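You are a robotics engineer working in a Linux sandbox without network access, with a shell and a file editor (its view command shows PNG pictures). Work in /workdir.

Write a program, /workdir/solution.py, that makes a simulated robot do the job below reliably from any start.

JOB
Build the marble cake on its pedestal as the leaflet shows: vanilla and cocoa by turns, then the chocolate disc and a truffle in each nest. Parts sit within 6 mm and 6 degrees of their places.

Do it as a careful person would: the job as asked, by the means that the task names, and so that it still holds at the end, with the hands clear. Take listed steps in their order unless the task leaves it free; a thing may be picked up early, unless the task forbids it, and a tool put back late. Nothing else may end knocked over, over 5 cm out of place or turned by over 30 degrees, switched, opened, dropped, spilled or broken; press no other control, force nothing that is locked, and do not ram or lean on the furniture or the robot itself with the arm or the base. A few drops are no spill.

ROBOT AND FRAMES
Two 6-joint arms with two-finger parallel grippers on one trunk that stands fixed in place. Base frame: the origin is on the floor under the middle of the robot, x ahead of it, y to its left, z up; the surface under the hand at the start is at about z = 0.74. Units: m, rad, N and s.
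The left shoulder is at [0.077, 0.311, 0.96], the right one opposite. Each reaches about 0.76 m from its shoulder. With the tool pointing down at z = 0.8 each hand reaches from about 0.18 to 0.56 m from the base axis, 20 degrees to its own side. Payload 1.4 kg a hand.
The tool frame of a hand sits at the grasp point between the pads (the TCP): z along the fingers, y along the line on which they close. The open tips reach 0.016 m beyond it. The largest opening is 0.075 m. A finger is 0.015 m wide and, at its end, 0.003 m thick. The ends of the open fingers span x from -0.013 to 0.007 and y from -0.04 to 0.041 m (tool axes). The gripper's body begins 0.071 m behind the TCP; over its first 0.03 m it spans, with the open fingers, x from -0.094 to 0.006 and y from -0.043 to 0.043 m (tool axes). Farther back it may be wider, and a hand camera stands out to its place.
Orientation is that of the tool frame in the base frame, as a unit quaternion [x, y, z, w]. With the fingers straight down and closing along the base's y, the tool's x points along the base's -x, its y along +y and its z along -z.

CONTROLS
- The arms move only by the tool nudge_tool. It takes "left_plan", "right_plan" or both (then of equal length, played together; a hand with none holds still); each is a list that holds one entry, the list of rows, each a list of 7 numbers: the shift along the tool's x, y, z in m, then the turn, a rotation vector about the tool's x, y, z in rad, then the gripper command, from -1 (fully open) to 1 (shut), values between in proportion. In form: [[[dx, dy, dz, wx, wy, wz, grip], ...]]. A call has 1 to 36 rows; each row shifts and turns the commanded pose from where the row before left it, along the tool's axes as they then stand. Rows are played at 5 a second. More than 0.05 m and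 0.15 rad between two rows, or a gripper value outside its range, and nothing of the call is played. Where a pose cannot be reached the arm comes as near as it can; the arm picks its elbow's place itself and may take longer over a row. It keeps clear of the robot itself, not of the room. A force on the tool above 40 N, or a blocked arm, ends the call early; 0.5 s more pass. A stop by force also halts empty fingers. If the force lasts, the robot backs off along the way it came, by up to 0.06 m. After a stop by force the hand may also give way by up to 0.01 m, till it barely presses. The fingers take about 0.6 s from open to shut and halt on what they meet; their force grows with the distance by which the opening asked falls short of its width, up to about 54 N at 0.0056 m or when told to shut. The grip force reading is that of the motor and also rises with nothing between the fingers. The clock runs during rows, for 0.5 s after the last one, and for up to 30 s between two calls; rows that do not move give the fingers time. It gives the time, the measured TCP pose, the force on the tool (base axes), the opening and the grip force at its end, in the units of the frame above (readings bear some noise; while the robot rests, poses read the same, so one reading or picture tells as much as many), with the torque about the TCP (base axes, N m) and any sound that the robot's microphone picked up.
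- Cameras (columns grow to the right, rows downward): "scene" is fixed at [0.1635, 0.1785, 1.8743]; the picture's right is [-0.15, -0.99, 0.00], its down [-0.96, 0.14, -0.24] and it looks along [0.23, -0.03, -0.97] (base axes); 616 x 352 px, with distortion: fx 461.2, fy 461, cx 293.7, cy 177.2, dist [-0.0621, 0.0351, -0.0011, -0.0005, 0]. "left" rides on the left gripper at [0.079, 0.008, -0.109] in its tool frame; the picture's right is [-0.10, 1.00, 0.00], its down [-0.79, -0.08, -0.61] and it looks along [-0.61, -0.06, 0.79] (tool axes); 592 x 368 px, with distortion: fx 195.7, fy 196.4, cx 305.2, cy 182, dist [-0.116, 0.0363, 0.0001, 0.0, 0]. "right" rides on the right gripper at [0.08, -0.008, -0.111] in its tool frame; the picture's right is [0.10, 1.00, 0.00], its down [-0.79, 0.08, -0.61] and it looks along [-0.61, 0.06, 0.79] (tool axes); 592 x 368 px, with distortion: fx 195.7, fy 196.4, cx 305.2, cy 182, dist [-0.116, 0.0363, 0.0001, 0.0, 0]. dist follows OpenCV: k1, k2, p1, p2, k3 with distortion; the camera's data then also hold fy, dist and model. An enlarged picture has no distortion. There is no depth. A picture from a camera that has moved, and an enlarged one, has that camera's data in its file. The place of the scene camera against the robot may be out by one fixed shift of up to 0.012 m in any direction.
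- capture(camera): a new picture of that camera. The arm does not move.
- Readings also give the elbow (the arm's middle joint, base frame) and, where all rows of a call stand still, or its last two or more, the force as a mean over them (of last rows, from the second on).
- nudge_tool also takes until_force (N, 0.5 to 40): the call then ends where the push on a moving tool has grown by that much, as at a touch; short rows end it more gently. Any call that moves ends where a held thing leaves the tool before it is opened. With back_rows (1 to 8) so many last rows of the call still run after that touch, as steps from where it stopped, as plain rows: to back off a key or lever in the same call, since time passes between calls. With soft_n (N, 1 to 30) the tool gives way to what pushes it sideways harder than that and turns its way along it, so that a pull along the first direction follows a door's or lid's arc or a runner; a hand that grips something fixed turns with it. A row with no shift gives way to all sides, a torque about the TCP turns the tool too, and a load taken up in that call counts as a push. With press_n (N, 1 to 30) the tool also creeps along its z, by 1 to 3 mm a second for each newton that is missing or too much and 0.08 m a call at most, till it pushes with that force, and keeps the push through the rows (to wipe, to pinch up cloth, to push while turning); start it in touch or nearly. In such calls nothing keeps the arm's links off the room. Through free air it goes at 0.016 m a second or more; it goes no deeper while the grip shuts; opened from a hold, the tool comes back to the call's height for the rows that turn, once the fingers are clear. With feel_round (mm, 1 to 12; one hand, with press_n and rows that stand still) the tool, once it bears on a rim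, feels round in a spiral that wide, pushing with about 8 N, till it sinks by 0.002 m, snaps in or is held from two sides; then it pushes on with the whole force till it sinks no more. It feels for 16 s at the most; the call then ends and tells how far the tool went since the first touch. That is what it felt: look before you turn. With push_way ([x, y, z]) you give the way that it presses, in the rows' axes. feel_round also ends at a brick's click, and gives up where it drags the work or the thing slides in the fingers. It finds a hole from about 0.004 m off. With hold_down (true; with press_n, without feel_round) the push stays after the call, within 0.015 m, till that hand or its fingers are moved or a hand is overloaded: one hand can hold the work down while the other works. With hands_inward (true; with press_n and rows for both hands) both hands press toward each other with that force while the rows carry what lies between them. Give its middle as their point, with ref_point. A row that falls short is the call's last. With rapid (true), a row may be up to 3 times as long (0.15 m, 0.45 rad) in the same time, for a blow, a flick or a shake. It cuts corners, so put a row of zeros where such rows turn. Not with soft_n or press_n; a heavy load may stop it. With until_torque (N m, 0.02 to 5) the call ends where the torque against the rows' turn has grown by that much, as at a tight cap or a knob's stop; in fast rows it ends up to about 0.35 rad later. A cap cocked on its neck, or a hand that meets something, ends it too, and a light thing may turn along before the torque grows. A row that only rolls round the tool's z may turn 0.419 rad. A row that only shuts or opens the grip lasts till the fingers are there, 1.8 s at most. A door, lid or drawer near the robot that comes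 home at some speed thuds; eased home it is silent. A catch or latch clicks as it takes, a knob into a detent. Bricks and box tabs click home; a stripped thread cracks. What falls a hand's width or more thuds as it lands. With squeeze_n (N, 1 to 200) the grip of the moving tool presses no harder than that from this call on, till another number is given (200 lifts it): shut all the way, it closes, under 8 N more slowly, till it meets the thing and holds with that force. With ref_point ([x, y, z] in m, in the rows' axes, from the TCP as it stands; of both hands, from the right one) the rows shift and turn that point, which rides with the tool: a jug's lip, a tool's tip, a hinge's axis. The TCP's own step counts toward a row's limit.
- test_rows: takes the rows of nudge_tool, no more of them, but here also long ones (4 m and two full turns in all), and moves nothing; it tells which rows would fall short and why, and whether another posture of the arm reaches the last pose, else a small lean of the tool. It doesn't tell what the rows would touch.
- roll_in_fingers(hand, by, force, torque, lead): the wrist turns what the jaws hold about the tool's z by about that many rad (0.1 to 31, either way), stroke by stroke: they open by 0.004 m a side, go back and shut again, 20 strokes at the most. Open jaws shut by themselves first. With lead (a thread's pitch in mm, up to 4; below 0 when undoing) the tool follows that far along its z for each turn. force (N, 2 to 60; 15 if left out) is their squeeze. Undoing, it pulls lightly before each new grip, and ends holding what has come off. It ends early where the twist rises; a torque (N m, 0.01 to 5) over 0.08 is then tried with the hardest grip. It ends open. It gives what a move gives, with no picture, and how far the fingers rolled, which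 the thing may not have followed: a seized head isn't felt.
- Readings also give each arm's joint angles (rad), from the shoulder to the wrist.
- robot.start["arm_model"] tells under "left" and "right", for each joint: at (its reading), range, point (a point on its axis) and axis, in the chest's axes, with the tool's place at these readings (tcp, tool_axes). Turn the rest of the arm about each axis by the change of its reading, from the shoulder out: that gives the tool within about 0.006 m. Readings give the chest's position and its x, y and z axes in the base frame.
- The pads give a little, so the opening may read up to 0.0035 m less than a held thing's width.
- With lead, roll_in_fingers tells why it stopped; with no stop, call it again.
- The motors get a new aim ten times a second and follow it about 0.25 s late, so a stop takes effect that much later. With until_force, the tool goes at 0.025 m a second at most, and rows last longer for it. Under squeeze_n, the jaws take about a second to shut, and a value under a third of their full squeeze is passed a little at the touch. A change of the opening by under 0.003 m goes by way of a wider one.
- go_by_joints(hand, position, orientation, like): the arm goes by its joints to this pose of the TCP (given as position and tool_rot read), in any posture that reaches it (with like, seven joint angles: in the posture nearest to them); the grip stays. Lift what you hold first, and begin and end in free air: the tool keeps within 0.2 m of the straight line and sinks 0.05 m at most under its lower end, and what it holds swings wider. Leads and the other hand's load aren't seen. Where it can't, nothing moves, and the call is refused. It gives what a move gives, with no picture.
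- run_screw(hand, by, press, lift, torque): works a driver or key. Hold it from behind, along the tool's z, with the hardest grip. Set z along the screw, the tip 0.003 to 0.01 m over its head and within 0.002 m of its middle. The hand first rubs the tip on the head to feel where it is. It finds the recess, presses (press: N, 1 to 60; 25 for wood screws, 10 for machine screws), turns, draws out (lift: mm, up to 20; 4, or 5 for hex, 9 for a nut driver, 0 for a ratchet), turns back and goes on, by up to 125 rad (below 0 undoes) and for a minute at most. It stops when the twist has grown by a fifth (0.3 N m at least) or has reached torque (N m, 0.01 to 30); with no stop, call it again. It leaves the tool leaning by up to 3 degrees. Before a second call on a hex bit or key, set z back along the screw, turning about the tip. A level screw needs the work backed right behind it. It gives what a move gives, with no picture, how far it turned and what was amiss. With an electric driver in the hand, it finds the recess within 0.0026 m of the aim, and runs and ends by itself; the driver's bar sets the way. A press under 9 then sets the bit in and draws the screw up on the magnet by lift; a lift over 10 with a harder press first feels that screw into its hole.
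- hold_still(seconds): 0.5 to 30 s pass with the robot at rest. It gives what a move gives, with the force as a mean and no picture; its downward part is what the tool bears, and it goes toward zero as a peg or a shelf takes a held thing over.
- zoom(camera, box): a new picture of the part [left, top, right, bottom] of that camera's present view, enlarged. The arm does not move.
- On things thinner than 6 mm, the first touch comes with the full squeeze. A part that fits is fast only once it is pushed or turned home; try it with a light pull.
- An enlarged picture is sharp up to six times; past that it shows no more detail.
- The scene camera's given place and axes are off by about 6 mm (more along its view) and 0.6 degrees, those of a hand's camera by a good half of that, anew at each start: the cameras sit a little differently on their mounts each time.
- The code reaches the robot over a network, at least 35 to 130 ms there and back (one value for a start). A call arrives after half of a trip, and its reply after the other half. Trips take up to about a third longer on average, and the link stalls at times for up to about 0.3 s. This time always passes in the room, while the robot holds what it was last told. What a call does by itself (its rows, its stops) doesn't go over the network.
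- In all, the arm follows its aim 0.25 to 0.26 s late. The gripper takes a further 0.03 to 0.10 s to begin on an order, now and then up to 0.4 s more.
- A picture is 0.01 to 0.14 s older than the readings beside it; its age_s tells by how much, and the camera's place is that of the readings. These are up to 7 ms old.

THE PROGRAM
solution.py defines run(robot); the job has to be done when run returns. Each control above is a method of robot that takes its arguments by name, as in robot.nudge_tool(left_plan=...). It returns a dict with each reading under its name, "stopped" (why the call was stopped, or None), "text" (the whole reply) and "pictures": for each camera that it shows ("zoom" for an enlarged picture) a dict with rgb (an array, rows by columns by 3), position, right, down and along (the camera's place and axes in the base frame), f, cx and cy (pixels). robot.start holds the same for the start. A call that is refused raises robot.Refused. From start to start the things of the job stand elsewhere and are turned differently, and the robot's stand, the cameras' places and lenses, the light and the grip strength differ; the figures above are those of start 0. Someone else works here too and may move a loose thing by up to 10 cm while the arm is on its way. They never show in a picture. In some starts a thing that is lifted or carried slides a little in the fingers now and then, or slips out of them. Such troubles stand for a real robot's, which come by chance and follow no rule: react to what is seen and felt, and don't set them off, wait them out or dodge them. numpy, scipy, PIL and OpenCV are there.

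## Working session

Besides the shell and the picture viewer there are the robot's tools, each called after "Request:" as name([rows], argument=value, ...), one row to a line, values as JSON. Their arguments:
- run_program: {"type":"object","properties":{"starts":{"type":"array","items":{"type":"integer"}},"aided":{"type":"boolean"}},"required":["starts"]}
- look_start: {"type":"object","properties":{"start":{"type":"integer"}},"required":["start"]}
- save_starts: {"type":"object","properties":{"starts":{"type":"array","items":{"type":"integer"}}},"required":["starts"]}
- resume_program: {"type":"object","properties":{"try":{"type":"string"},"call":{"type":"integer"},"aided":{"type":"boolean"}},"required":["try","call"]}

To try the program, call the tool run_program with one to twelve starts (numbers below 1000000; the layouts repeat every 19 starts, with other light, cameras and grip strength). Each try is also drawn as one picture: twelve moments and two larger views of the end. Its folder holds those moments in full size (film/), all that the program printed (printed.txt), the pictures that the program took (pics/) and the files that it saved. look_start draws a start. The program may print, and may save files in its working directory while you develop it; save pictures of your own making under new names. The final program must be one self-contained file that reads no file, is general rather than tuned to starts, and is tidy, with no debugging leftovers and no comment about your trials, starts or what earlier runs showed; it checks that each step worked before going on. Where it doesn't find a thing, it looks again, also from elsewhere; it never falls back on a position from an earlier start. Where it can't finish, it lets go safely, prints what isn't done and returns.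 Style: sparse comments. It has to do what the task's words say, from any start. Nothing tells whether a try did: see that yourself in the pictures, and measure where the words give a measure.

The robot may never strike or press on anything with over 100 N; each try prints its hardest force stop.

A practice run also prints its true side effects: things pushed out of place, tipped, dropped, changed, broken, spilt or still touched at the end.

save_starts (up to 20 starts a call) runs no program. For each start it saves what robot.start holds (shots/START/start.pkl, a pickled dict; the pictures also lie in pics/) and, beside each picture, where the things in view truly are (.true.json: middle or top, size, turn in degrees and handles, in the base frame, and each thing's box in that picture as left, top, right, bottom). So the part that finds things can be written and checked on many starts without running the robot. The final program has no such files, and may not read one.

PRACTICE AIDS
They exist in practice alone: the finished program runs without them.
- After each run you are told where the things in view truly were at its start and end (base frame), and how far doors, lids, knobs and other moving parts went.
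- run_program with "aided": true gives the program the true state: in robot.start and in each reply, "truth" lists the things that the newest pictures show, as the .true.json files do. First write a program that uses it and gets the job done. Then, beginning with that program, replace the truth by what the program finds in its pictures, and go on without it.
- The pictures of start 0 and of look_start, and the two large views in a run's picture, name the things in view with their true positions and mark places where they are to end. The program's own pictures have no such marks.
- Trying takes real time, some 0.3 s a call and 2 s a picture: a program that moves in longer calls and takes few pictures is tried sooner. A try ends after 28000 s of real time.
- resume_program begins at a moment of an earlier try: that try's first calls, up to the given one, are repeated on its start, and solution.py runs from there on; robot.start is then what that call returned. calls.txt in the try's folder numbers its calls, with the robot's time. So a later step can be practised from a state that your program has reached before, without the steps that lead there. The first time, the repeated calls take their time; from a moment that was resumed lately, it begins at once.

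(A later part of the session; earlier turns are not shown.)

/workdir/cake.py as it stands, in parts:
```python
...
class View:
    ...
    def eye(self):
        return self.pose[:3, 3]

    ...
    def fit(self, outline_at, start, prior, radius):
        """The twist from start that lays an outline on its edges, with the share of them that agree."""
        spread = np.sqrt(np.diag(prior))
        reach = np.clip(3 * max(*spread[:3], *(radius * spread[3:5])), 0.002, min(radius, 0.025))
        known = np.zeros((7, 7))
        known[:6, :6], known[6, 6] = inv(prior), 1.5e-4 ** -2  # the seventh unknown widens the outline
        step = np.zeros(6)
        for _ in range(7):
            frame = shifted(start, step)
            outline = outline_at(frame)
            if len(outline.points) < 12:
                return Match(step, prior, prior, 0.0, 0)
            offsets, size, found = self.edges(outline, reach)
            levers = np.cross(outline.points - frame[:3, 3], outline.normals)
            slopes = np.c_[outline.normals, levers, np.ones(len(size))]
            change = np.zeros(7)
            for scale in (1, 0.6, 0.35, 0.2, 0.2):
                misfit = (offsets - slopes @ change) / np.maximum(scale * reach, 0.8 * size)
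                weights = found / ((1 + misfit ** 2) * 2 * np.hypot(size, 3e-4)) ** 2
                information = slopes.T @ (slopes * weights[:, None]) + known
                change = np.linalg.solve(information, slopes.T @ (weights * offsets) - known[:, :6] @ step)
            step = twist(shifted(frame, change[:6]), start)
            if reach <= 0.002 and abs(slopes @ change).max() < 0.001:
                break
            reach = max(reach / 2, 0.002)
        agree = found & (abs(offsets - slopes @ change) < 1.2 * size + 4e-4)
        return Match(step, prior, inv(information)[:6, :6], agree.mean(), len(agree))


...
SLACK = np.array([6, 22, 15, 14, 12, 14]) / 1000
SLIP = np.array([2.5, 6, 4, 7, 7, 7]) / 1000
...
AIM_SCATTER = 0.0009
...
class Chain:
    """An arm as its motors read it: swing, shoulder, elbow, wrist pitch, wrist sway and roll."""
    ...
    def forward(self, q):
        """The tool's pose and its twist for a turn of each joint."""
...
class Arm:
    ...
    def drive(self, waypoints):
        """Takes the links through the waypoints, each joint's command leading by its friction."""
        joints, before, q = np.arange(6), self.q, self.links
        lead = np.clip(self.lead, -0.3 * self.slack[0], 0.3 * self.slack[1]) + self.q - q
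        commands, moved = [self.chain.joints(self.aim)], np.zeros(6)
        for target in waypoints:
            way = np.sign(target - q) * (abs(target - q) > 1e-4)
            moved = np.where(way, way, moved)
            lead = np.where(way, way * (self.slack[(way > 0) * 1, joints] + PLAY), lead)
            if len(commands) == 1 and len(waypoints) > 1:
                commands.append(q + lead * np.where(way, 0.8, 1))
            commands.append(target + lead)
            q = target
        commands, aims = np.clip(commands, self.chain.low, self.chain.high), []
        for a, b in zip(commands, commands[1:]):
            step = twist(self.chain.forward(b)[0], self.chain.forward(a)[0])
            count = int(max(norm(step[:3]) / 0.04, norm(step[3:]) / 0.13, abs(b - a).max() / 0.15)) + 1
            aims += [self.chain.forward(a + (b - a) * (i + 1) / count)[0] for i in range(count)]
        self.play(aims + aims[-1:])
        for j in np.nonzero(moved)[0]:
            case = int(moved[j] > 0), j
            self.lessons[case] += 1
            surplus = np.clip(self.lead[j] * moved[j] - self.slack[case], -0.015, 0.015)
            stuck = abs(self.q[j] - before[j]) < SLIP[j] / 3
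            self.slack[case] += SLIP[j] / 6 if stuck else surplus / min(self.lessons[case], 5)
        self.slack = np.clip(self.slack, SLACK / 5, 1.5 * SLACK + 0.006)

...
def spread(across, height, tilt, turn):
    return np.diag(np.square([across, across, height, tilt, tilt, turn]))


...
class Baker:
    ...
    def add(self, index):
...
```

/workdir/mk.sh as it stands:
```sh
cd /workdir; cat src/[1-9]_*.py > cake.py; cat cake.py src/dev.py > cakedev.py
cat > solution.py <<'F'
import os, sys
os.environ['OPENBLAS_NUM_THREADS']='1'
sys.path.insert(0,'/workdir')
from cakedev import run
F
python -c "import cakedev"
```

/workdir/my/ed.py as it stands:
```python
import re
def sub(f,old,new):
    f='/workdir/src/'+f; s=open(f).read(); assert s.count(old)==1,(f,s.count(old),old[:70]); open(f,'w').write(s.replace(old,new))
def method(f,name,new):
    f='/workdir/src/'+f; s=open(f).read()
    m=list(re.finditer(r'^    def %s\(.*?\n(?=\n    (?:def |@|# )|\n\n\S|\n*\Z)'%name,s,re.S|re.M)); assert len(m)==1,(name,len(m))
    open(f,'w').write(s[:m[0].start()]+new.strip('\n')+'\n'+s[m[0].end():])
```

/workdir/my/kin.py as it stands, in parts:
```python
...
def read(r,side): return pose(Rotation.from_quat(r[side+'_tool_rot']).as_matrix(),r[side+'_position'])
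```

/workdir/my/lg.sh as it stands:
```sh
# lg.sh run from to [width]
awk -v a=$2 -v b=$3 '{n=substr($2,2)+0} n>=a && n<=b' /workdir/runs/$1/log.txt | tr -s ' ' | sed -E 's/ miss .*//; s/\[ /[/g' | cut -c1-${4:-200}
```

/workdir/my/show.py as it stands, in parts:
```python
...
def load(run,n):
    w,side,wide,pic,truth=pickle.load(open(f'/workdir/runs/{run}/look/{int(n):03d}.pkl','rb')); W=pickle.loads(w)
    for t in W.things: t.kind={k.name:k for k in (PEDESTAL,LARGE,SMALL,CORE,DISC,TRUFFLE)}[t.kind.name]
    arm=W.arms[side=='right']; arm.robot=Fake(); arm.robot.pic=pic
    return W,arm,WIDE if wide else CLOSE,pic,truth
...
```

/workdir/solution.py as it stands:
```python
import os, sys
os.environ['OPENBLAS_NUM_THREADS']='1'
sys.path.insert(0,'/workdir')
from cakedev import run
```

```bash
cd /workdir && sh my/lg.sh 012_start70 335 362 400 | grep -E "adj|travel|glide" | sed 's/.*#/#/; s/adj .* -> //' | cut -c1-260; python - <<'E'
import pickle,numpy as np
np.set_printoptions(precision=1,suppress=True,linewidth=200)
f=open('/workdir/runs/012_start70/drive.pkl','rb')
while True:
    try: d=pickle.load(f)
    except EOFError: break
    if d['side']=='right' and 330<d['n']<366: print(d['n'],1e3*d['slack'].ravel(),d['r']['right_force'],np.round(d['q1'],3).tolist())
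E
```

```text
#335 travel r [518.3 -27.9 805.4] err [-7.7 3. -4.7 2.7 10.6 8.9] q [0.5, 1.05, 0.71, -2.1, 0.11, -0.27] open 0.035
#337 [-6.3 0.7 -3.4 -12.1 12.1 2.7] want [-9. 32. -15. -27. -7. 0.]
#338 [-7.6 -1.1 -9.8 -9.9 15.8 2.6] want [-9. -6. 4. -21. 7. 0.]
#339 [-3.9 -2.5 -6.3 -16.6 -1.2 -2.9] want [0. -7. -24. 7. -14. 0.]
#340 [-3.4 -1.9 -3.8 -15.4 1.3 -10. ] want [0. -6. -14. 7. 0. -10.]
#342 [0.5 0.3 0.6 -10.5 -12.5 1.1] want [0. 36. -4. -39. 0. 8.]
#343 [2.1 1.3 2.9 -7.3 -18.4 1.6] want [0. 10. -10. 7. 0. 0.]
#344 [-1.8 -0.7 -0.8 -15. -7.3 1.9] want [0. 6. -4. 11. 0. 0.]
#345 [-2.3 -2.2 -3.6 -14. -3.6 -0.8] want [0. 0. 0. -8. 0. 0.]
#346 [-3. -1.6 -3.4 -14.6 -2.4 -10.4] want [0. 6. -26. 17. 0. -17.]
#347 [-3.3 -1.3 -3.4 -14.4 -2.2 -11.3] want [0. 6. -25. 14. 0. 0.]
#348 [-3.1 -1.6 -3.5 -14.3 0. -9.5] want [0. 6. -25. 13. 0. 7.]
#349 [-3.6 -0.8 -3.5 -14.6 -0.3 -7.9] want [0. 6. -23. 7. 0. 0.]
#350 glide [-4.2 -3.7 -5.6 -6.3 12.8 0.4] open 0.035
#351 travel r [517.3 -26. 805.4] err [-4.9 -4.2 -8.6 -9.5 20.1 2.1] q [0.51, 1.01, 0.8, -2.14, -0.07, -0.76] open 0.035
#353 [-3.1 -1.5 -5. -5.5 18.1 -3.7] want [0. 22. -4. -37. 0. 0.]
#354 [0.6 0.1 -3.7 0.4 5.5 1. ] want [0. -7. -4. -7. 0. 7.]
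#355 [-6.2 -3.2 -7.7 -6.6 27.1 -6. ] want [0. -10. 4. 7. 0. -7.]
#356 [-4.3 -1.8 -6.9 -5.6 18.6 -4.9] want [0. -8. -11. -8. 0. 8.]
#358 [-3.2 -2.7 -4.1 -3.4 12.5 5.1] want [0. 24. 11. -54. 0. 7.]
#359 [-3.5 -1.6 -3.5 -4.5 6.8 12.9] want [0. 0. 0. -19. 7. 7.]
#360 [-3.7 -1.5 -3.7 -6.7 13.8 17.1] want [0. 6. -23. 7. 0. 7.]
#361 [0.5 -0.2 -1. 1.4 -3.5 21.2] want [0. -6. -4. -7. 0. 7.]
335 [ 1.2 24.5 22.3 19.  15.7 15.8  3.5 25.4 12.1 11.   8.8  9. ] [-4.3, -2.4, 0.5] [0.497, 1.055, 0.707, -2.097, 0.109, -0.273]
337 [ 1.2 24.5 25.3 16.  15.7 15.3  2.4 28.  12.1 11.   7.8  9. ] [-4.9, -1.2, 0.2] [0.496, 1.087, 0.701, -2.119, 0.093, -0.275]
338 [ 2.8 24.5 27.5 17.3 14.9 15.3  2.4 28.1 12.1 11.   7.8  9. ] [3.6, 2.4, -0.2] [0.493, 1.085, 0.726, -2.142, 0.102, -0.273]
339 [ 4.  25.9 27.5 16.8 14.9 15.3  2.4 28.1  9.1 11.   8.4  9. ] [1.1, 0.1, -1.8] [0.493, 1.077, 0.727, -2.145, 0.082, -0.274]
340 [ 4.  25.8 28.5 16.8 14.9 15.3  2.4 28.1  9.1 13.5  8.4  9. ] [0.3, 0.4, -0.8] [0.494, 1.079, 0.713, -2.133, 0.083, -0.282]
342 [ 4.  26.8 28.5 16.8 14.9 15.8  2.4 28.1  9.1 12.4  8.4  9. ] [-2.7, -0.9, 0.6] [0.495, 1.111, 0.722, -2.186, 0.085, -0.27]
343 [ 4.  26.8 28.5 15.2 14.9 15.8  2.4 29.   9.1 12.4  8.4  8.6] [-0.6, 0.3, 0.2] [0.495, 1.113, 0.719, -2.189, 0.085, -0.27]
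344 [ 4.  26.8 28.5 15.2 14.9 15.8  2.4 30.   9.1 14.9  8.4  8.6] [1.9, 1.0, 0.6] [0.496, 1.112, 0.733, -2.189, 0.084, -0.27]
345 [ 4.  26.8 28.5 15.2 14.9 15.8  2.4 31.   9.1 16.1  8.4  8.6] [1.7, 1.1, 3.1] [0.494, 1.113, 0.741, -2.198, 0.086, -0.27]
346 [ 4.  26.8 28.5 15.3 14.9 15.8  2.4 31.   9.1 16.1  8.4  8.6] [-3.1, -2.0, 0.4] [0.495, 1.112, 0.744, -2.196, 0.083, -0.283]
347 [ 4.  26.8 28.5 15.3 14.9 16.9  2.4 32.   9.1 17.2  8.4  8.6] [-3.1, -2.1, 0.3] [0.496, 1.111, 0.746, -2.198, 0.083, -0.284]
348 [ 4.  26.8 28.5 15.3 14.9 16.9  2.4 33.   9.1 18.4  8.4  8.6] [-2.1, -0.7, 0.7] [0.495, 1.114, 0.74, -2.192, 0.084, -0.279]
349 [ 4.  26.8 28.5 15.3 14.9 16.9  2.4 33.6  9.1 20.   8.4  9.5] [-2.1, -0.4, 2.1] [0.496, 1.114, 0.74, -2.192, 0.084, -0.28]
350 [ 4.  26.8 28.5 15.3 14.9 16.9  2.4 34.6  9.1 21.2  8.4  9.5] [0.4, 0.1, -1.6] [0.492, 1.049, 0.718, -2.094, 0.085, -0.277]
351 [ 3.7 25.7 28.5 15.3 14.9 16.9  2.4 34.6  9.1 23.5  8.4  9.1] [5.3, 2.2, -0.8] [0.51, 1.007, 0.802, -2.137, -0.066, -0.761]
353 [ 3.7 26.6 28.5 14.3 15.4 17.8  3.  34.6  6.1 23.5  8.4  9.1] [-3.4, -2.5, 2.0] [0.511, 1.042, 0.794, -2.165, -0.067, -0.768]
354 [ 3.7 26.6 28.5 15.5 15.4 17.8  3.  32.9  6.1 23.5  8.4  9.1] [0.8, 0.6, -1.2] [0.51, 1.041, 0.788, -2.175, -0.066, -0.761]
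355 [ 3.7 27.6 28.1 14.9 15.4 17.8  3.  32.9  6.1 23.5  8.4  9.5] [3.9, 2.0, -1.0] [0.51, 1.035, 0.811, -2.167, -0.064, -0.772]
356 [ 3.7 28.5 28.1 14.9 15.4 17.7  3.  32.9  3.1 23.9  8.4  9.5] [-1.5, -0.8, -0.6] [0.511, 1.036, 0.807, -2.175, -0.067, -0.768]
358 [ 3.7 29.5 28.5 15.6 15.4 17.7  3.  32.9  3.1 23.9  8.4 11.1] [0.4, -0.6, 1.5] [0.509, 1.064, 0.832, -2.231, -0.064, -0.757]
359 [ 3.7 29.5 28.5 15.6 15.4 17.7  3.  32.5  3.  23.9  8.4 10.7] [-0.6, -0.1, 2.5] [0.511, 1.063, 0.84, -2.244, -0.063, -0.751]
360 [ 3.7 29.5 28.5 16.9 15.4 17.7  3.  32.5  3.  23.9  9.5 11. ] [-4.3, -2.6, 1.2] [0.511, 1.071, 0.824, -2.226, -0.062, -0.747]
361 [ 3.7 29.5 28.5 16.9 15.4 17.7  3.  32.1  3.  22.3  9.5 11.6] [2.0, 1.5, -1.5] [0.51, 1.063, 0.827, -2.245, -0.061, -0.741]
363 [ 3.7 29.7 28.5 15.  15.4 17.7  3.  32.1  3.  22.3  9.5 11.9] [0.4, -0.4, -1.8] [0.506, 1.028, 0.801, -2.175, -0.062, -0.734]
365 [ 3.7 30.3 28.5 15.  15.4 17.7  3.  32.1  3.  22.   9.5 13.1] [1.7, 1.7, -0.8] [0.797, 0.568, 1.669, -2.589, 0.106, -0.257]
```

```bash
cd /workdir && cat > my/sl.py <<'E'
import pickle,numpy as np,glob,sys
np.set_printoptions(precision=0,suppress=True,linewidth=220,formatter={'float':lambda x:'%4.0f'%x})
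def drives(run):
    f=open(run+'/drive.pkl','rb'); D=[]
    while True:
        try: D.append(pickle.load(f))
        except EOFError: return D
def lastway(d):
    q=d['links']; m=np.zeros(6)
    for t in d['w']:
        w=np.sign(t-q)*(abs(t-q)>1e-4); m=np.where(w,w,m); q=t
    return m
if __name__=='__main__':
  for p in sys.argv[1:]:
    for run in sorted(glob.glob(f'runs/{p}*')):
        D=drives(run)
        for side in ('left','right'):
            S=[d for d in D if d['side']==side]
            if len(S)<15: continue
            M=np.array([lastway(d) for d in S]); L=np.array([d['lead1'] for d in S]); mv=np.array([d['q1']-d['q'] for d in S])
            ok=mv*M>0.008
            f=lambda s:np.array([np.median(L[ok[:,j]&(M[:,j]==s),j]) if (ok[:,j]&(M[:,j]==s)).any() else np.nan for j in range(6)])*1e3
            sl=np.array([d['slack'] for d in S])
            SL=np.array([6,22,15,14,12,14])/1e3
            print(run[5:8],run[14:],side[0],'%3d'%len(S),f(-1),f(1),'cap%',100*(sl>1.5*SL+.0059).mean(0).max(0),'floor%',100*(sl<SL/5+.0001).mean(0).max(0))
E
python my/sl.py 009 010 012
```

```text
009 38 l 180 [   1  -33  -17  -13   -9  -13] [   3   18   14   14   12   14] cap% [   0    0    0    0    0    0] floor% [  52    0    0    0    0    0]
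009 38 r  72 [  -2  -32  -15  -13  -11  -11] [   1   20   15   10   10   10] cap% [   0    0    0    0    0    0] floor% [  44    0    0    0    0    0]
009 39 l 230 [  -1  -28  -20  -13  -13  -17] [   5   24   11   14   13   13] cap% [   0    0    0    0    0    0] floor% [   9    0    0    0    0    0]
009 39 r 108 [  -4  -27  -14  -21  -13  -13] [   2   20   17   13    9   12] cap% [   0    1    0    0    0    0] floor% [  11    0    0    0    0    0]
009 41 l 198 [  -4  -28  -18  -13  -11  -11] [   4   20   15   11   12   13] cap% [   0    0    0    0    0    0] floor% [   3    0    0    0    0    0]
009 41 r  80 [ -10  -29  -26  -11  -12  -14] [   2   23    9   19    9   11] cap% [   0    0    2    1    0    0] floor% [   0    0    2    0    0    0]
009 42 l 212 [  -2  -31  -17  -20  -10  -16] [   0   20   15   14   10   15] cap% [   0    0    0    0    0    0] floor% [  23    0    0    0    0    0]
009 42 r 106 [  -7  -29  -17  -18  -12  -13] [   0   23   13   14   12   17] cap% [   0    0    0    0    0    0] floor% [  48    0    0    0    0    0]
009 44 l 190 [  -2  -30  -19  -14   -9  -14] [   2   17   13   14   10   17] cap% [   0    0    0    0    0    0] floor% [  32    0    0    0    0    0]
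009 44 r 102 [  -3  -30  -14  -20  -14  -14] [   5   20   17   14    9   11] cap% [   0    0    0   12    0    0] floor% [   0    0    0    0    0    0]
009 45 l 186 [  -3  -30  -21  -18  -13  -17] [   6   20   14   17   11   12] cap% [   0    0    0    0    0    0] floor% [  24    0    1    0    0    0]
009 45 r 117 [  -3  -27  -24  -16  -15  -17] [   5   27    9   20   13   15] cap% [   0    0    3    0    0    0] floor% [   0    0    0    0    0    0]
009 46 l 187 [  -6  -26  -21   -8  -11  -10] [   3   21    9   17   13   15] cap% [   0    0    0    0    0    0] floor% [   8    0    1    2    0    0]
009 46 r  89 [  -6  -30  -20  -12  -11  -12] [   3   22    8   16    6   12] cap% [   0    0    0    0    0    0] floor% [   9    0    0    0    0    0]
009 47 l 197 [  -2  -27  -17  -16   -8  -16] [   6   21   13   10   11   15] cap% [   0    0    0    0    0    0] floor% [  23    0    0    0    0    0]
009 47 r  49 [   1  -28  -18  -11  -12  -13] [   1   22   11   11    9   13] cap% [   0    0    0    0    0    0] floor% [  90    0    0    0    0    0]
009 49 l 179 [  -5  -31  -17  -15  -11  -14] [   3   20   15   14   12   10] cap% [   0    0    0    0    0    0] floor% [   0    0    0    0    0    0]
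009 49 r  79 [  -3  -29  -19  -16   -9  -13] [   1   21   14   14   10   13] cap% [   0    0    0    0    0    0] floor% [  42    0    0    0    0    0]
009 52 l 188 [  -1  -28  -15  -15  -12  -17] [   7   19   15   10   12   12] cap% [   0    0    0    0    0    0] floor% [  36    0    0    0    0    0]
009 52 r  70 [  -6  -30  -15  -16  -12  -13] [   5   22   15   14    9   14] cap% [   0    0    0    4    0    0] floor% [   0    0    0    0    0    0]
009 55 l 151 [  -4  -25  -17  -15  -12  -14] [   5   20   13   15   14   14] cap% [   0    0    0    0    0    0] floor% [  20    0    0    0    0    0]
009 55 r  63 [  -3  -28  -15  -18  -10  -13] [   2   23   14   11    7   15] cap% [   0    3    0   13    0    0] floor% [  13    0    0   10    0    0]
009 59 l 176 [  -2  -28  -21  -14   -8  -10] [   0   21   11   18   12   17] cap% [   0    0    3    0    0    0] floor% [  49    0    2    0    0    0]
009 59 r  82 [  -3  -30  -19  -14  -11  -12] [   2   22   10   18   12   12] cap% [   0    0    0    0    0    0] floor% [   0    0    0    0    0    0]
010 39 l 190 [  -1  -30  -21  -11  -15  -15] [   4   20   10   18   11   12] cap% [   0    0    0    0    0    0] floor% [  11    0    6    0    0    0]
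010 39 r 106 [   0  -24  -24  -12  -13  -12] [   1   28    7   21    9   13] cap% [   0    0   12    1    0    0] floor% [  14    0    6    0    0    0]
010 44 l 190 [   1  -26  -18  -17  -11  -17] [   3   22   15   11   10   15] cap% [   0    0    0    0    0    0] floor% [  67    0    0    0    0    0]
010 44 r  86 [  -3  -26  -18  -17  -11  -13] [   3   21   12   17   10   11] cap% [   0    0    0    0    0    0] floor% [   0    0    0    0    0    0]
010 52 l 188 [  -4  -25  -18  -15  -10  -14] [   4   22   12   11   12   14] cap% [   0    0    0    0    0    0] floor% [  21    0    0    0    0    0]
010 52 r  64 [  -4  -26  -22  -16  -11  -14] [   4   23   13   15    8   12] cap% [   0    0    0    0    0    0] floor% [   0    0    0    0    0    0]
010 55 l 178 [  -3  -26  -20  -13  -15  -15] [   4   21   11   16   11   14] cap% [   0    0    0    0    0    0] floor% [  17    0    0    0    0    0]
010 55 r  88 [  -3  -28  -20  -12   -8  -13] [   1   20   10   17    8   14] cap% [   0    0    0    0    0    0] floor% [  45    0    0    0    0    0]
012 57 l 176 [   1  -30  -23  -13  -10  -12] [   4   19   13   17    8   14] cap% [   0    0    0    0    0    0] floor% [  91    0    0    0    0    0]
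012 57 r  75 [   1  -26  -22  -13  -12  -10] [   2   24   11   13    9   10] cap% [   0    0    0    0    0    0] floor% [  57    0    0    0    0    0]
012 60 l 189 [  -3  -23  -25  -12  -10  -14] [   1   22   11   14   12   10] cap% [   0    0    0    0    0    0] floor% [   7    0    0    0    0    0]
012 60 r  67 [  -4  -28  -19  -14  -11  -11] [   2   22   11   17   10   13] cap% [   0    0    0    0    0    0] floor% [   7    0    0    0    0    0]
012 62 l 194 [  -1  -27  -12  -16  -13  -19] [   4   13   20   11   15   13] cap% [   0    0    1    0    0    0] floor% [  78    0    0    0    0    0]
012 62 r  72 [  -4  -32  -16  -14  -15  -14] [   1   21   11   14   10   17] cap% [   0    0    0    0    0    0] floor% [  22    0    0    0    0    0]
012 64 l 209 [  -3  -28  -19  -18  -11  -15] [   3   23   14   15   14   12] cap% [   0    0    0    0    0    0] floor% [   0    0    0    0    0    0]
012 64 r 108 [  -3  -25  -27  -15  -14  -12] [   4   28    9   18   12   17] cap% [   0    0   29    0    0    0] floor% [   0    0    0    0    0    0]
012 65 l 208 [  -2  -29  -17  -10  -12  -13] [   4   18   11   15   12   13] cap% [   0    0    0    0    0    0] floor% [  12    0    0    0    0    0]
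012 65 r  75 [  -5  -28  -18  -16   -9  -16] [   3   24   11   12    7   11] cap% [   0    0    0    0    0    0] floor% [   0    0    0    0    0    0]
012 67 l 212 [  -3  -32  -22  -14  -10   -9] [  -0   20   14   15   11   12] cap% [   0    0    0    0    0    0] floor% [  56    0    0    0    0    0]
012 67 r 125 [  -4  -23  -22  -12  -12  -15] [   2   28    8   15   11   13] cap% [   0    0   10    0    0    0] floor% [  17    0    6    0    0    0]
012 68 l 189 [  -1  -28  -22  -11  -10  -11] [   5   22    9   16   12   11] cap% [   0    0    1    0    0    0] floor% [  37    0    4    0    0    0]
012 68 r  75 [  -5  -30  -18  -15   -9  -14] [  -1   22   15   14   10   14] cap% [   0    0    0    0    0    0] floor% [  76    0    0    0    0    0]
012 69 l 194 [   0  -30  -18  -15  -12  -17] [   3   19   13   18    9   13] cap% [   0    0    0    0    0    0] floor% [  63    0    0    0    0    0]
012 69 r  66 [  -2  -31  -23  -15  -13  -14] [   3   23   14   18    9   14] cap% [   0    0    0    0    0    0] floor% [   0    0    0    0    0    0]
012 70 l 216 [  -5  -27  -19  -14  -10  -12] [   2   23   10   15   11   11] cap% [   0    0    0    0    0    0] floor% [   0    0    0    0    0    0]
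012 70 r  85 [  -2  -26  -27  -16  -16  -14] [   1   28   -2   12    8   13] cap% [   0    0   34    0    0    0] floor% [  45    0   45    0    0    0]
012 72 l 212 [  -3  -32  -19  -11  -15  -14] [   0   20   11   19   13   17] cap% [   0    0    0    0    0    0] floor% [  28    0    0    0    0    0]
012 72 r  99 [  -3  -29  -23  -13  -14  -18] [   3   24    7   21   11   16] cap% [   0    0    0    0    0    0] floor% [   0    0    0    0    0    0]
012 73 l 209 [   2  -22  -28  -10  -14  -12] [   3   24    7   24   11   12] cap% [   0    0   42   11    0    0] floor% [  48    0   18    0    0    0]
012 73 r  87 [  -3  -26  -16  -16  -12  -12] [   4   24    6   15   10   12] cap% [   0    0    0    0    0    0] floor% [   2    0    0    0    0    0]
012 75 l 187 [  -1  -30  -22  -11  -10  -13] [   5   20   14   17   14    9] cap% [   0    0    0    0    0    0] floor% [  51    0    0    0    0    0]
012 75 r  76 [  -2  -30  -15  -19  -11  -12] [   3   20   18   13    9   12] cap% [   0    0    0    0    0    0] floor% [   0    0    0    0    0    0]
```

```bash
cd /workdir && cat > my/sl2.py <<'E'
import sys; sys.path[:0]=['/workdir','/workdir/my']
from sl import *
import cake; from cake import *
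np.set_printoptions(formatter={'float':lambda x:'%5.2f'%x})
st=pickle.load(open(sorted(glob.glob('shots/*/start.pkl'))[0],'rb'))
CH={s:Chain(st,s) for s in ('left','right')}
SEQ=[]
for p in ('009','010','011','012'):
    for run in sorted(glob.glob(f'runs/{p}*')):
        D=drives(run)
        for side in CH:
            S=[d for d in D if d['side']==side]
            for d in S: d['m']=lastway(d); d['J']=CH[side].forward(d['q1'])[1]
            SEQ.append((run[5:]+side[0],S))
def simple(lo,hi,n=5,cross=0):
    def f(S):
        slack=np.array([SLACK,SLACK]); les=np.ones((2,6))
        for d in S:
            m=d['m']; yield m*slack[(m>0)*1,np.arange(6)]
            for j in np.nonzero(m)[0]:
                c=int(m[j]>0),j; les[c]+=1
                sur=np.clip(d['lead1'][j]*m[j]-slack[c],-.015,.015)
                stuck=abs(d['q1'][j]-d['q'][j])<SLIP[j]/3
                ch=(SLIP[j]/6 if sur>-SLIP[j]/2 else 0) if stuck else sur/min(les[c],n)
                slack[c]+=ch; slack[1-c[0],j]-=cross*ch
            slack=np.clip(slack,lo,hi)
    return f
def kal(qs=.0004,qc=.0001,pc=.001,r=.003):
    def f(S):
        x=np.r_[SLACK,SLACK,0,0,0]; P=np.diag(np.r_[[.004]*12,[pc]*3]**2); Q=np.diag(np.r_[[qs]*12,[qc]*3]**2)
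        for d in S:
            m=d['m']; Ji=inv(d['J'])[:,:3]; H=np.c_[-np.diag(1.*(m<0)),np.diag(1.*(m>0)),Ji]
            yield H@x
            P=P+Q; ok=(m!=0)&(abs(d['q1']-d['q'])>SLIP/3)
            if not ok.any(): continue
            H=H[ok]; R=r**2*np.eye(ok.sum())+AIM_SCATTER**2*Ji[ok]@Ji[ok].T
            K=P@H.T@inv(H@P@H.T+R); x=x+K@np.clip(d['lead1'][ok]-H@x,-.015,.015); P=P-K@H@P
    return f
def ev(name,f):
    E=[];C=[];W=[]
    for nm,S in SEQ:
        e=[];c=[]
        for d,p in zip(S,f(S)):
            ok=(d['m']*(d['q1']-d['q'])>SLIP/2)|((len(d['w'])>4)&(d['m']!=0)&(abs(d['q1']-d['q'])>.03))
            e.append(np.where(ok,d['lead1']-p,np.nan)); c.append(norm(d['J'][:3]@np.nan_to_num(e[-1])))
        E+=e;C+=c;W.append(np.mean(c))
    print('%-28s'%name,1e3*np.nanmean(abs(np.array(E)),0),'cart %.2f p95 %.2f'%(1e3*np.mean(C),1e3*np.percentile(C,95)),'worst',1e3*np.sort(W)[-4:])
if __name__=='__main__':
    ev('now',simple(SLACK/5,1.5*SLACK+.006))
    ev('wide',simple(-SLACK/2,2*SLACK+.012))
    ev('wide cross.4',simple(-SLACK/2,2*SLACK+.012,cross=.4))
    ev('wide n8',simple(-SLACK/2,2*SLACK+.012,n=8))
    ev('wide n8 cross.4',simple(-SLACK/2,2*SLACK+.012,n=8,cross=.4))
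    ev('wide n12',simple(-SLACK/2,2*SLACK+.012,n=12))
    ev('kal',kal()); ev('kal qs2',kal(qs=.0002)); ev('kal qc3',kal(qs=.0002,qc=.0003)); ev('kal qc0',kal(qs=.0002,qc=0));ev('kal pc0',kal(qs=.0002,qc=0,pc=0))
E
OPENBLAS_NUM_THREADS=1 python my/sl2.py
```

```text
now                          [ 2.76  4.60  5.53  4.25  3.33  3.24] cart 1.96 p95 4.95 worst [ 2.75  2.87  3.42  3.58]
wide                         [ 2.76  4.61  5.54  4.26  3.33  3.24] cart 1.96 p95 4.95 worst [ 2.76  2.87  3.04  3.57]
wide cross.4                 [ 2.81  4.60  5.48  4.23  3.34  3.24] cart 1.95 p95 5.06 worst [ 2.77  2.86  2.89  3.74]
wide n8                      [ 2.76  4.64  5.54  4.25  3.32  3.22] cart 1.96 p95 4.93 worst [ 2.78  2.85  3.18  3.71]
wide n8 cross.4              [ 2.82  4.64  5.47  4.22  3.34  3.22] cart 1.96 p95 5.03 worst [ 2.77  2.89  3.04  3.86]
wide n12                     [ 2.77  4.68  5.56  4.27  3.34  3.24] cart 1.97 p95 4.97 worst [ 2.84  3.06  3.26  3.81]
kal                          [ 2.81  4.52  5.22  4.14  3.35  3.20] cart 1.90 p95 4.81 worst [ 2.65  2.76  2.77  3.68]
kal qs2                      [ 2.80  4.52  5.20  4.14  3.33  3.16] cart 1.90 p95 4.82 worst [ 2.63  2.74  2.74  3.80]
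kal qc3                      [ 2.86  4.52  5.29  4.22  3.34  3.22] cart 1.91 p95 4.89 worst [ 2.65  2.71  2.75  3.81]
kal qc0                      [ 2.79  4.63  5.45  4.22  3.34  3.17] cart 1.94 p95 4.90 worst [ 2.75  2.77  2.95  3.83]
kal pc0                      [ 2.81  4.68  5.63  4.26  3.34  3.18] cart 1.97 p95 4.94 worst [ 2.78  2.96  2.99  3.85]
```

```bash
cd /workdir && cat > my/sl3.py <<'E'
from sl2 import *
for j in range(6):
    R=np.array([((d['slack'][1,j]-d['slack'][0,j])/2,d['q1'][j]-d['q'][j],np.clip(d['lead'][j],-.3*d['slack'][0,j],.3*d['slack'][1,j])) for nm,S in SEQ for d in S if d['m'][j]==0])*1e3
    c=np.linalg.lstsq(np.c_[R[:,0],R[:,2],np.ones(len(R))],R[:,1],rcond=None)[0]
    off=R[:,2]-R[:,0]; b=[-30,-10,-6,-3,0,3,6,10,30]
    print(j,len(R),c,'|',*['%d:%.1f/%.1f(%d)'%(lo,R[k,1].mean(),R[k,1].std(),k.sum()) for lo,hi in zip(b,b[1:]) for k in [(off>=lo)&(off<hi)] if k.sum()>3])
E
OPENBLAS_NUM_THREADS=1 python my/sl3.py
```

```text
0 5565 [-0.19  0.00  0.05] | -6:-0.8/1.4(39) -3:-0.1/1.2(2840) 0:0.1/1.2(2647) 3:0.5/1.2(39)
1 1406 [ 0.01 -0.03  0.04] | -10:0.4/1.4(33) -6:0.5/1.3(56) -3:0.4/1.2(32) 0:-0.6/2.7(17) 3:-0.3/1.6(104) 6:-0.2/1.5(687) 10:-0.3/1.4(474)
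2 1966 [-0.07  0.11 -0.28] | -10:-0.3/2.2(7) -6:-0.9/2.8(51) -3:-0.7/2.4(136) 0:0.0/2.4(201) 3:0.2/2.2(549) 6:0.4/2.2(848) 10:0.5/2.5(173)
3 1571 [-0.11  0.20  0.38] | -30:-1.7/1.7(15) -10:-0.9/2.3(287) -6:-0.5/2.2(755) -3:-0.0/2.1(338) 0:0.5/2.3(96) 3:1.1/2.6(59) 6:0.9/2.0(21)
4 4701 [ 0.01 -0.10 -0.06] | -10:-0.3/1.5(24) -6:0.2/1.7(1174) -3:0.3/1.8(1083) 0:-0.3/1.6(1073) 3:-0.4/1.6(1301) 6:-0.4/1.4(45)
5 2512 [-0.09 -0.00 -0.02] | -10:-0.6/1.7(57) -6:-0.1/1.5(788) -3:0.2/1.7(356) 0:-0.2/1.5(286) 3:0.0/1.8(897) 6:0.3/1.3(128)
```

```bash
cd /workdir && cat > my/e41.py <<'E'
from ed import *
sub('3_arm.py','''        lead = np.clip(self.lead, -0.3 * self.slack[0], 0.3 * self.slack[1]) + self.q - q
''','''        middle, band = (self.slack[1] - self.slack[0]) / 2, 0.15 * self.slack.sum(0)
        lead = np.clip(self.lead, middle - band, middle + band) + self.q - q
''')
sub('3_arm.py','np.clip(self.slack, SLACK / 5, 1.5 * SLACK + 0.006)','np.clip(self.slack, 0, 2.5 * SLACK)')
E
cd my && python e41.py && cd .. && sh mk.sh && cp cake.py solution.py && ls runs/012_start70 && python - <<'E'
import ast,re,collections
src=open('/workdir/cake.py').read(); t=ast.parse(src)
names=collections.Counter(re.findall(r'[A-Za-z_]\w*',src))
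defs=set()
for n in ast.walk(t):
    if isinstance(n,(ast.FunctionDef,ast.ClassDef)): defs.add(n.name)
    if isinstance(n,ast.Name) and isinstance(n.ctx,ast.Store): defs.add(n.id)
    if isinstance(n,ast.Attribute) and isinstance(n.ctx,ast.Store): defs.add(n.attr)
    if isinstance(n,ast.alias): defs.add(n.asname or n.name)
print('once:',[d for d in defs if names[d]<2])
for f in ast.walk(t):
    if isinstance(f,ast.FunctionDef):
        st={n.id for n in ast.walk(f) if isinstance(n,ast.Name) and isinstance(n.ctx,ast.Store)}|{a.arg for a in f.args.args}
        ld={n.id for n in ast.walk(f) if isinstance(n,ast.Name) and isinstance(n.ctx,ast.Load)}
        if st-ld-{'_'}: print(f.name,st-ld-{'_'})
E
```

```text
calls.txt
drive.pkl
film
film.png
log.txt
look
pics
printed.txt
solution.py
once: ['run', '__str__']
```

```bash
cd /workdir && cat > my/e42.py <<'E'
from ed import *
sub('2_vis.py','''        spread = np.sqrt(np.diag(prior))
        reach = np.clip(3 * max(*spread[:3], *(radius * spread[3:5])), 0.002, min(radius, 0.025))
''','''        sigma = np.sqrt(np.diag(prior))
        reach = np.clip(3 * max(*sigma[:3], *(radius * sigma[3:5])), 0.002, min(radius, 0.025))
''')
E
cd my && python e42.py && cd .. && sh mk.sh && cp cake.py solution.py && python -c "import solution" && grep -n "open(\|truth\|import " solution.py; df -h /workdir | tail -1; du -sh runs
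```

```text
6:import itertools
7:from collections import Counter, namedtuple
8:from contextlib import suppress
9:from operator import attrgetter, itemgetter
11:import cv2
12:import numpy as np
13:from numpy.linalg import inv, norm
14:from scipy.spatial.transform import Rotation
/dev/vda        252G   18G   64G  23% /
17G	runs
```

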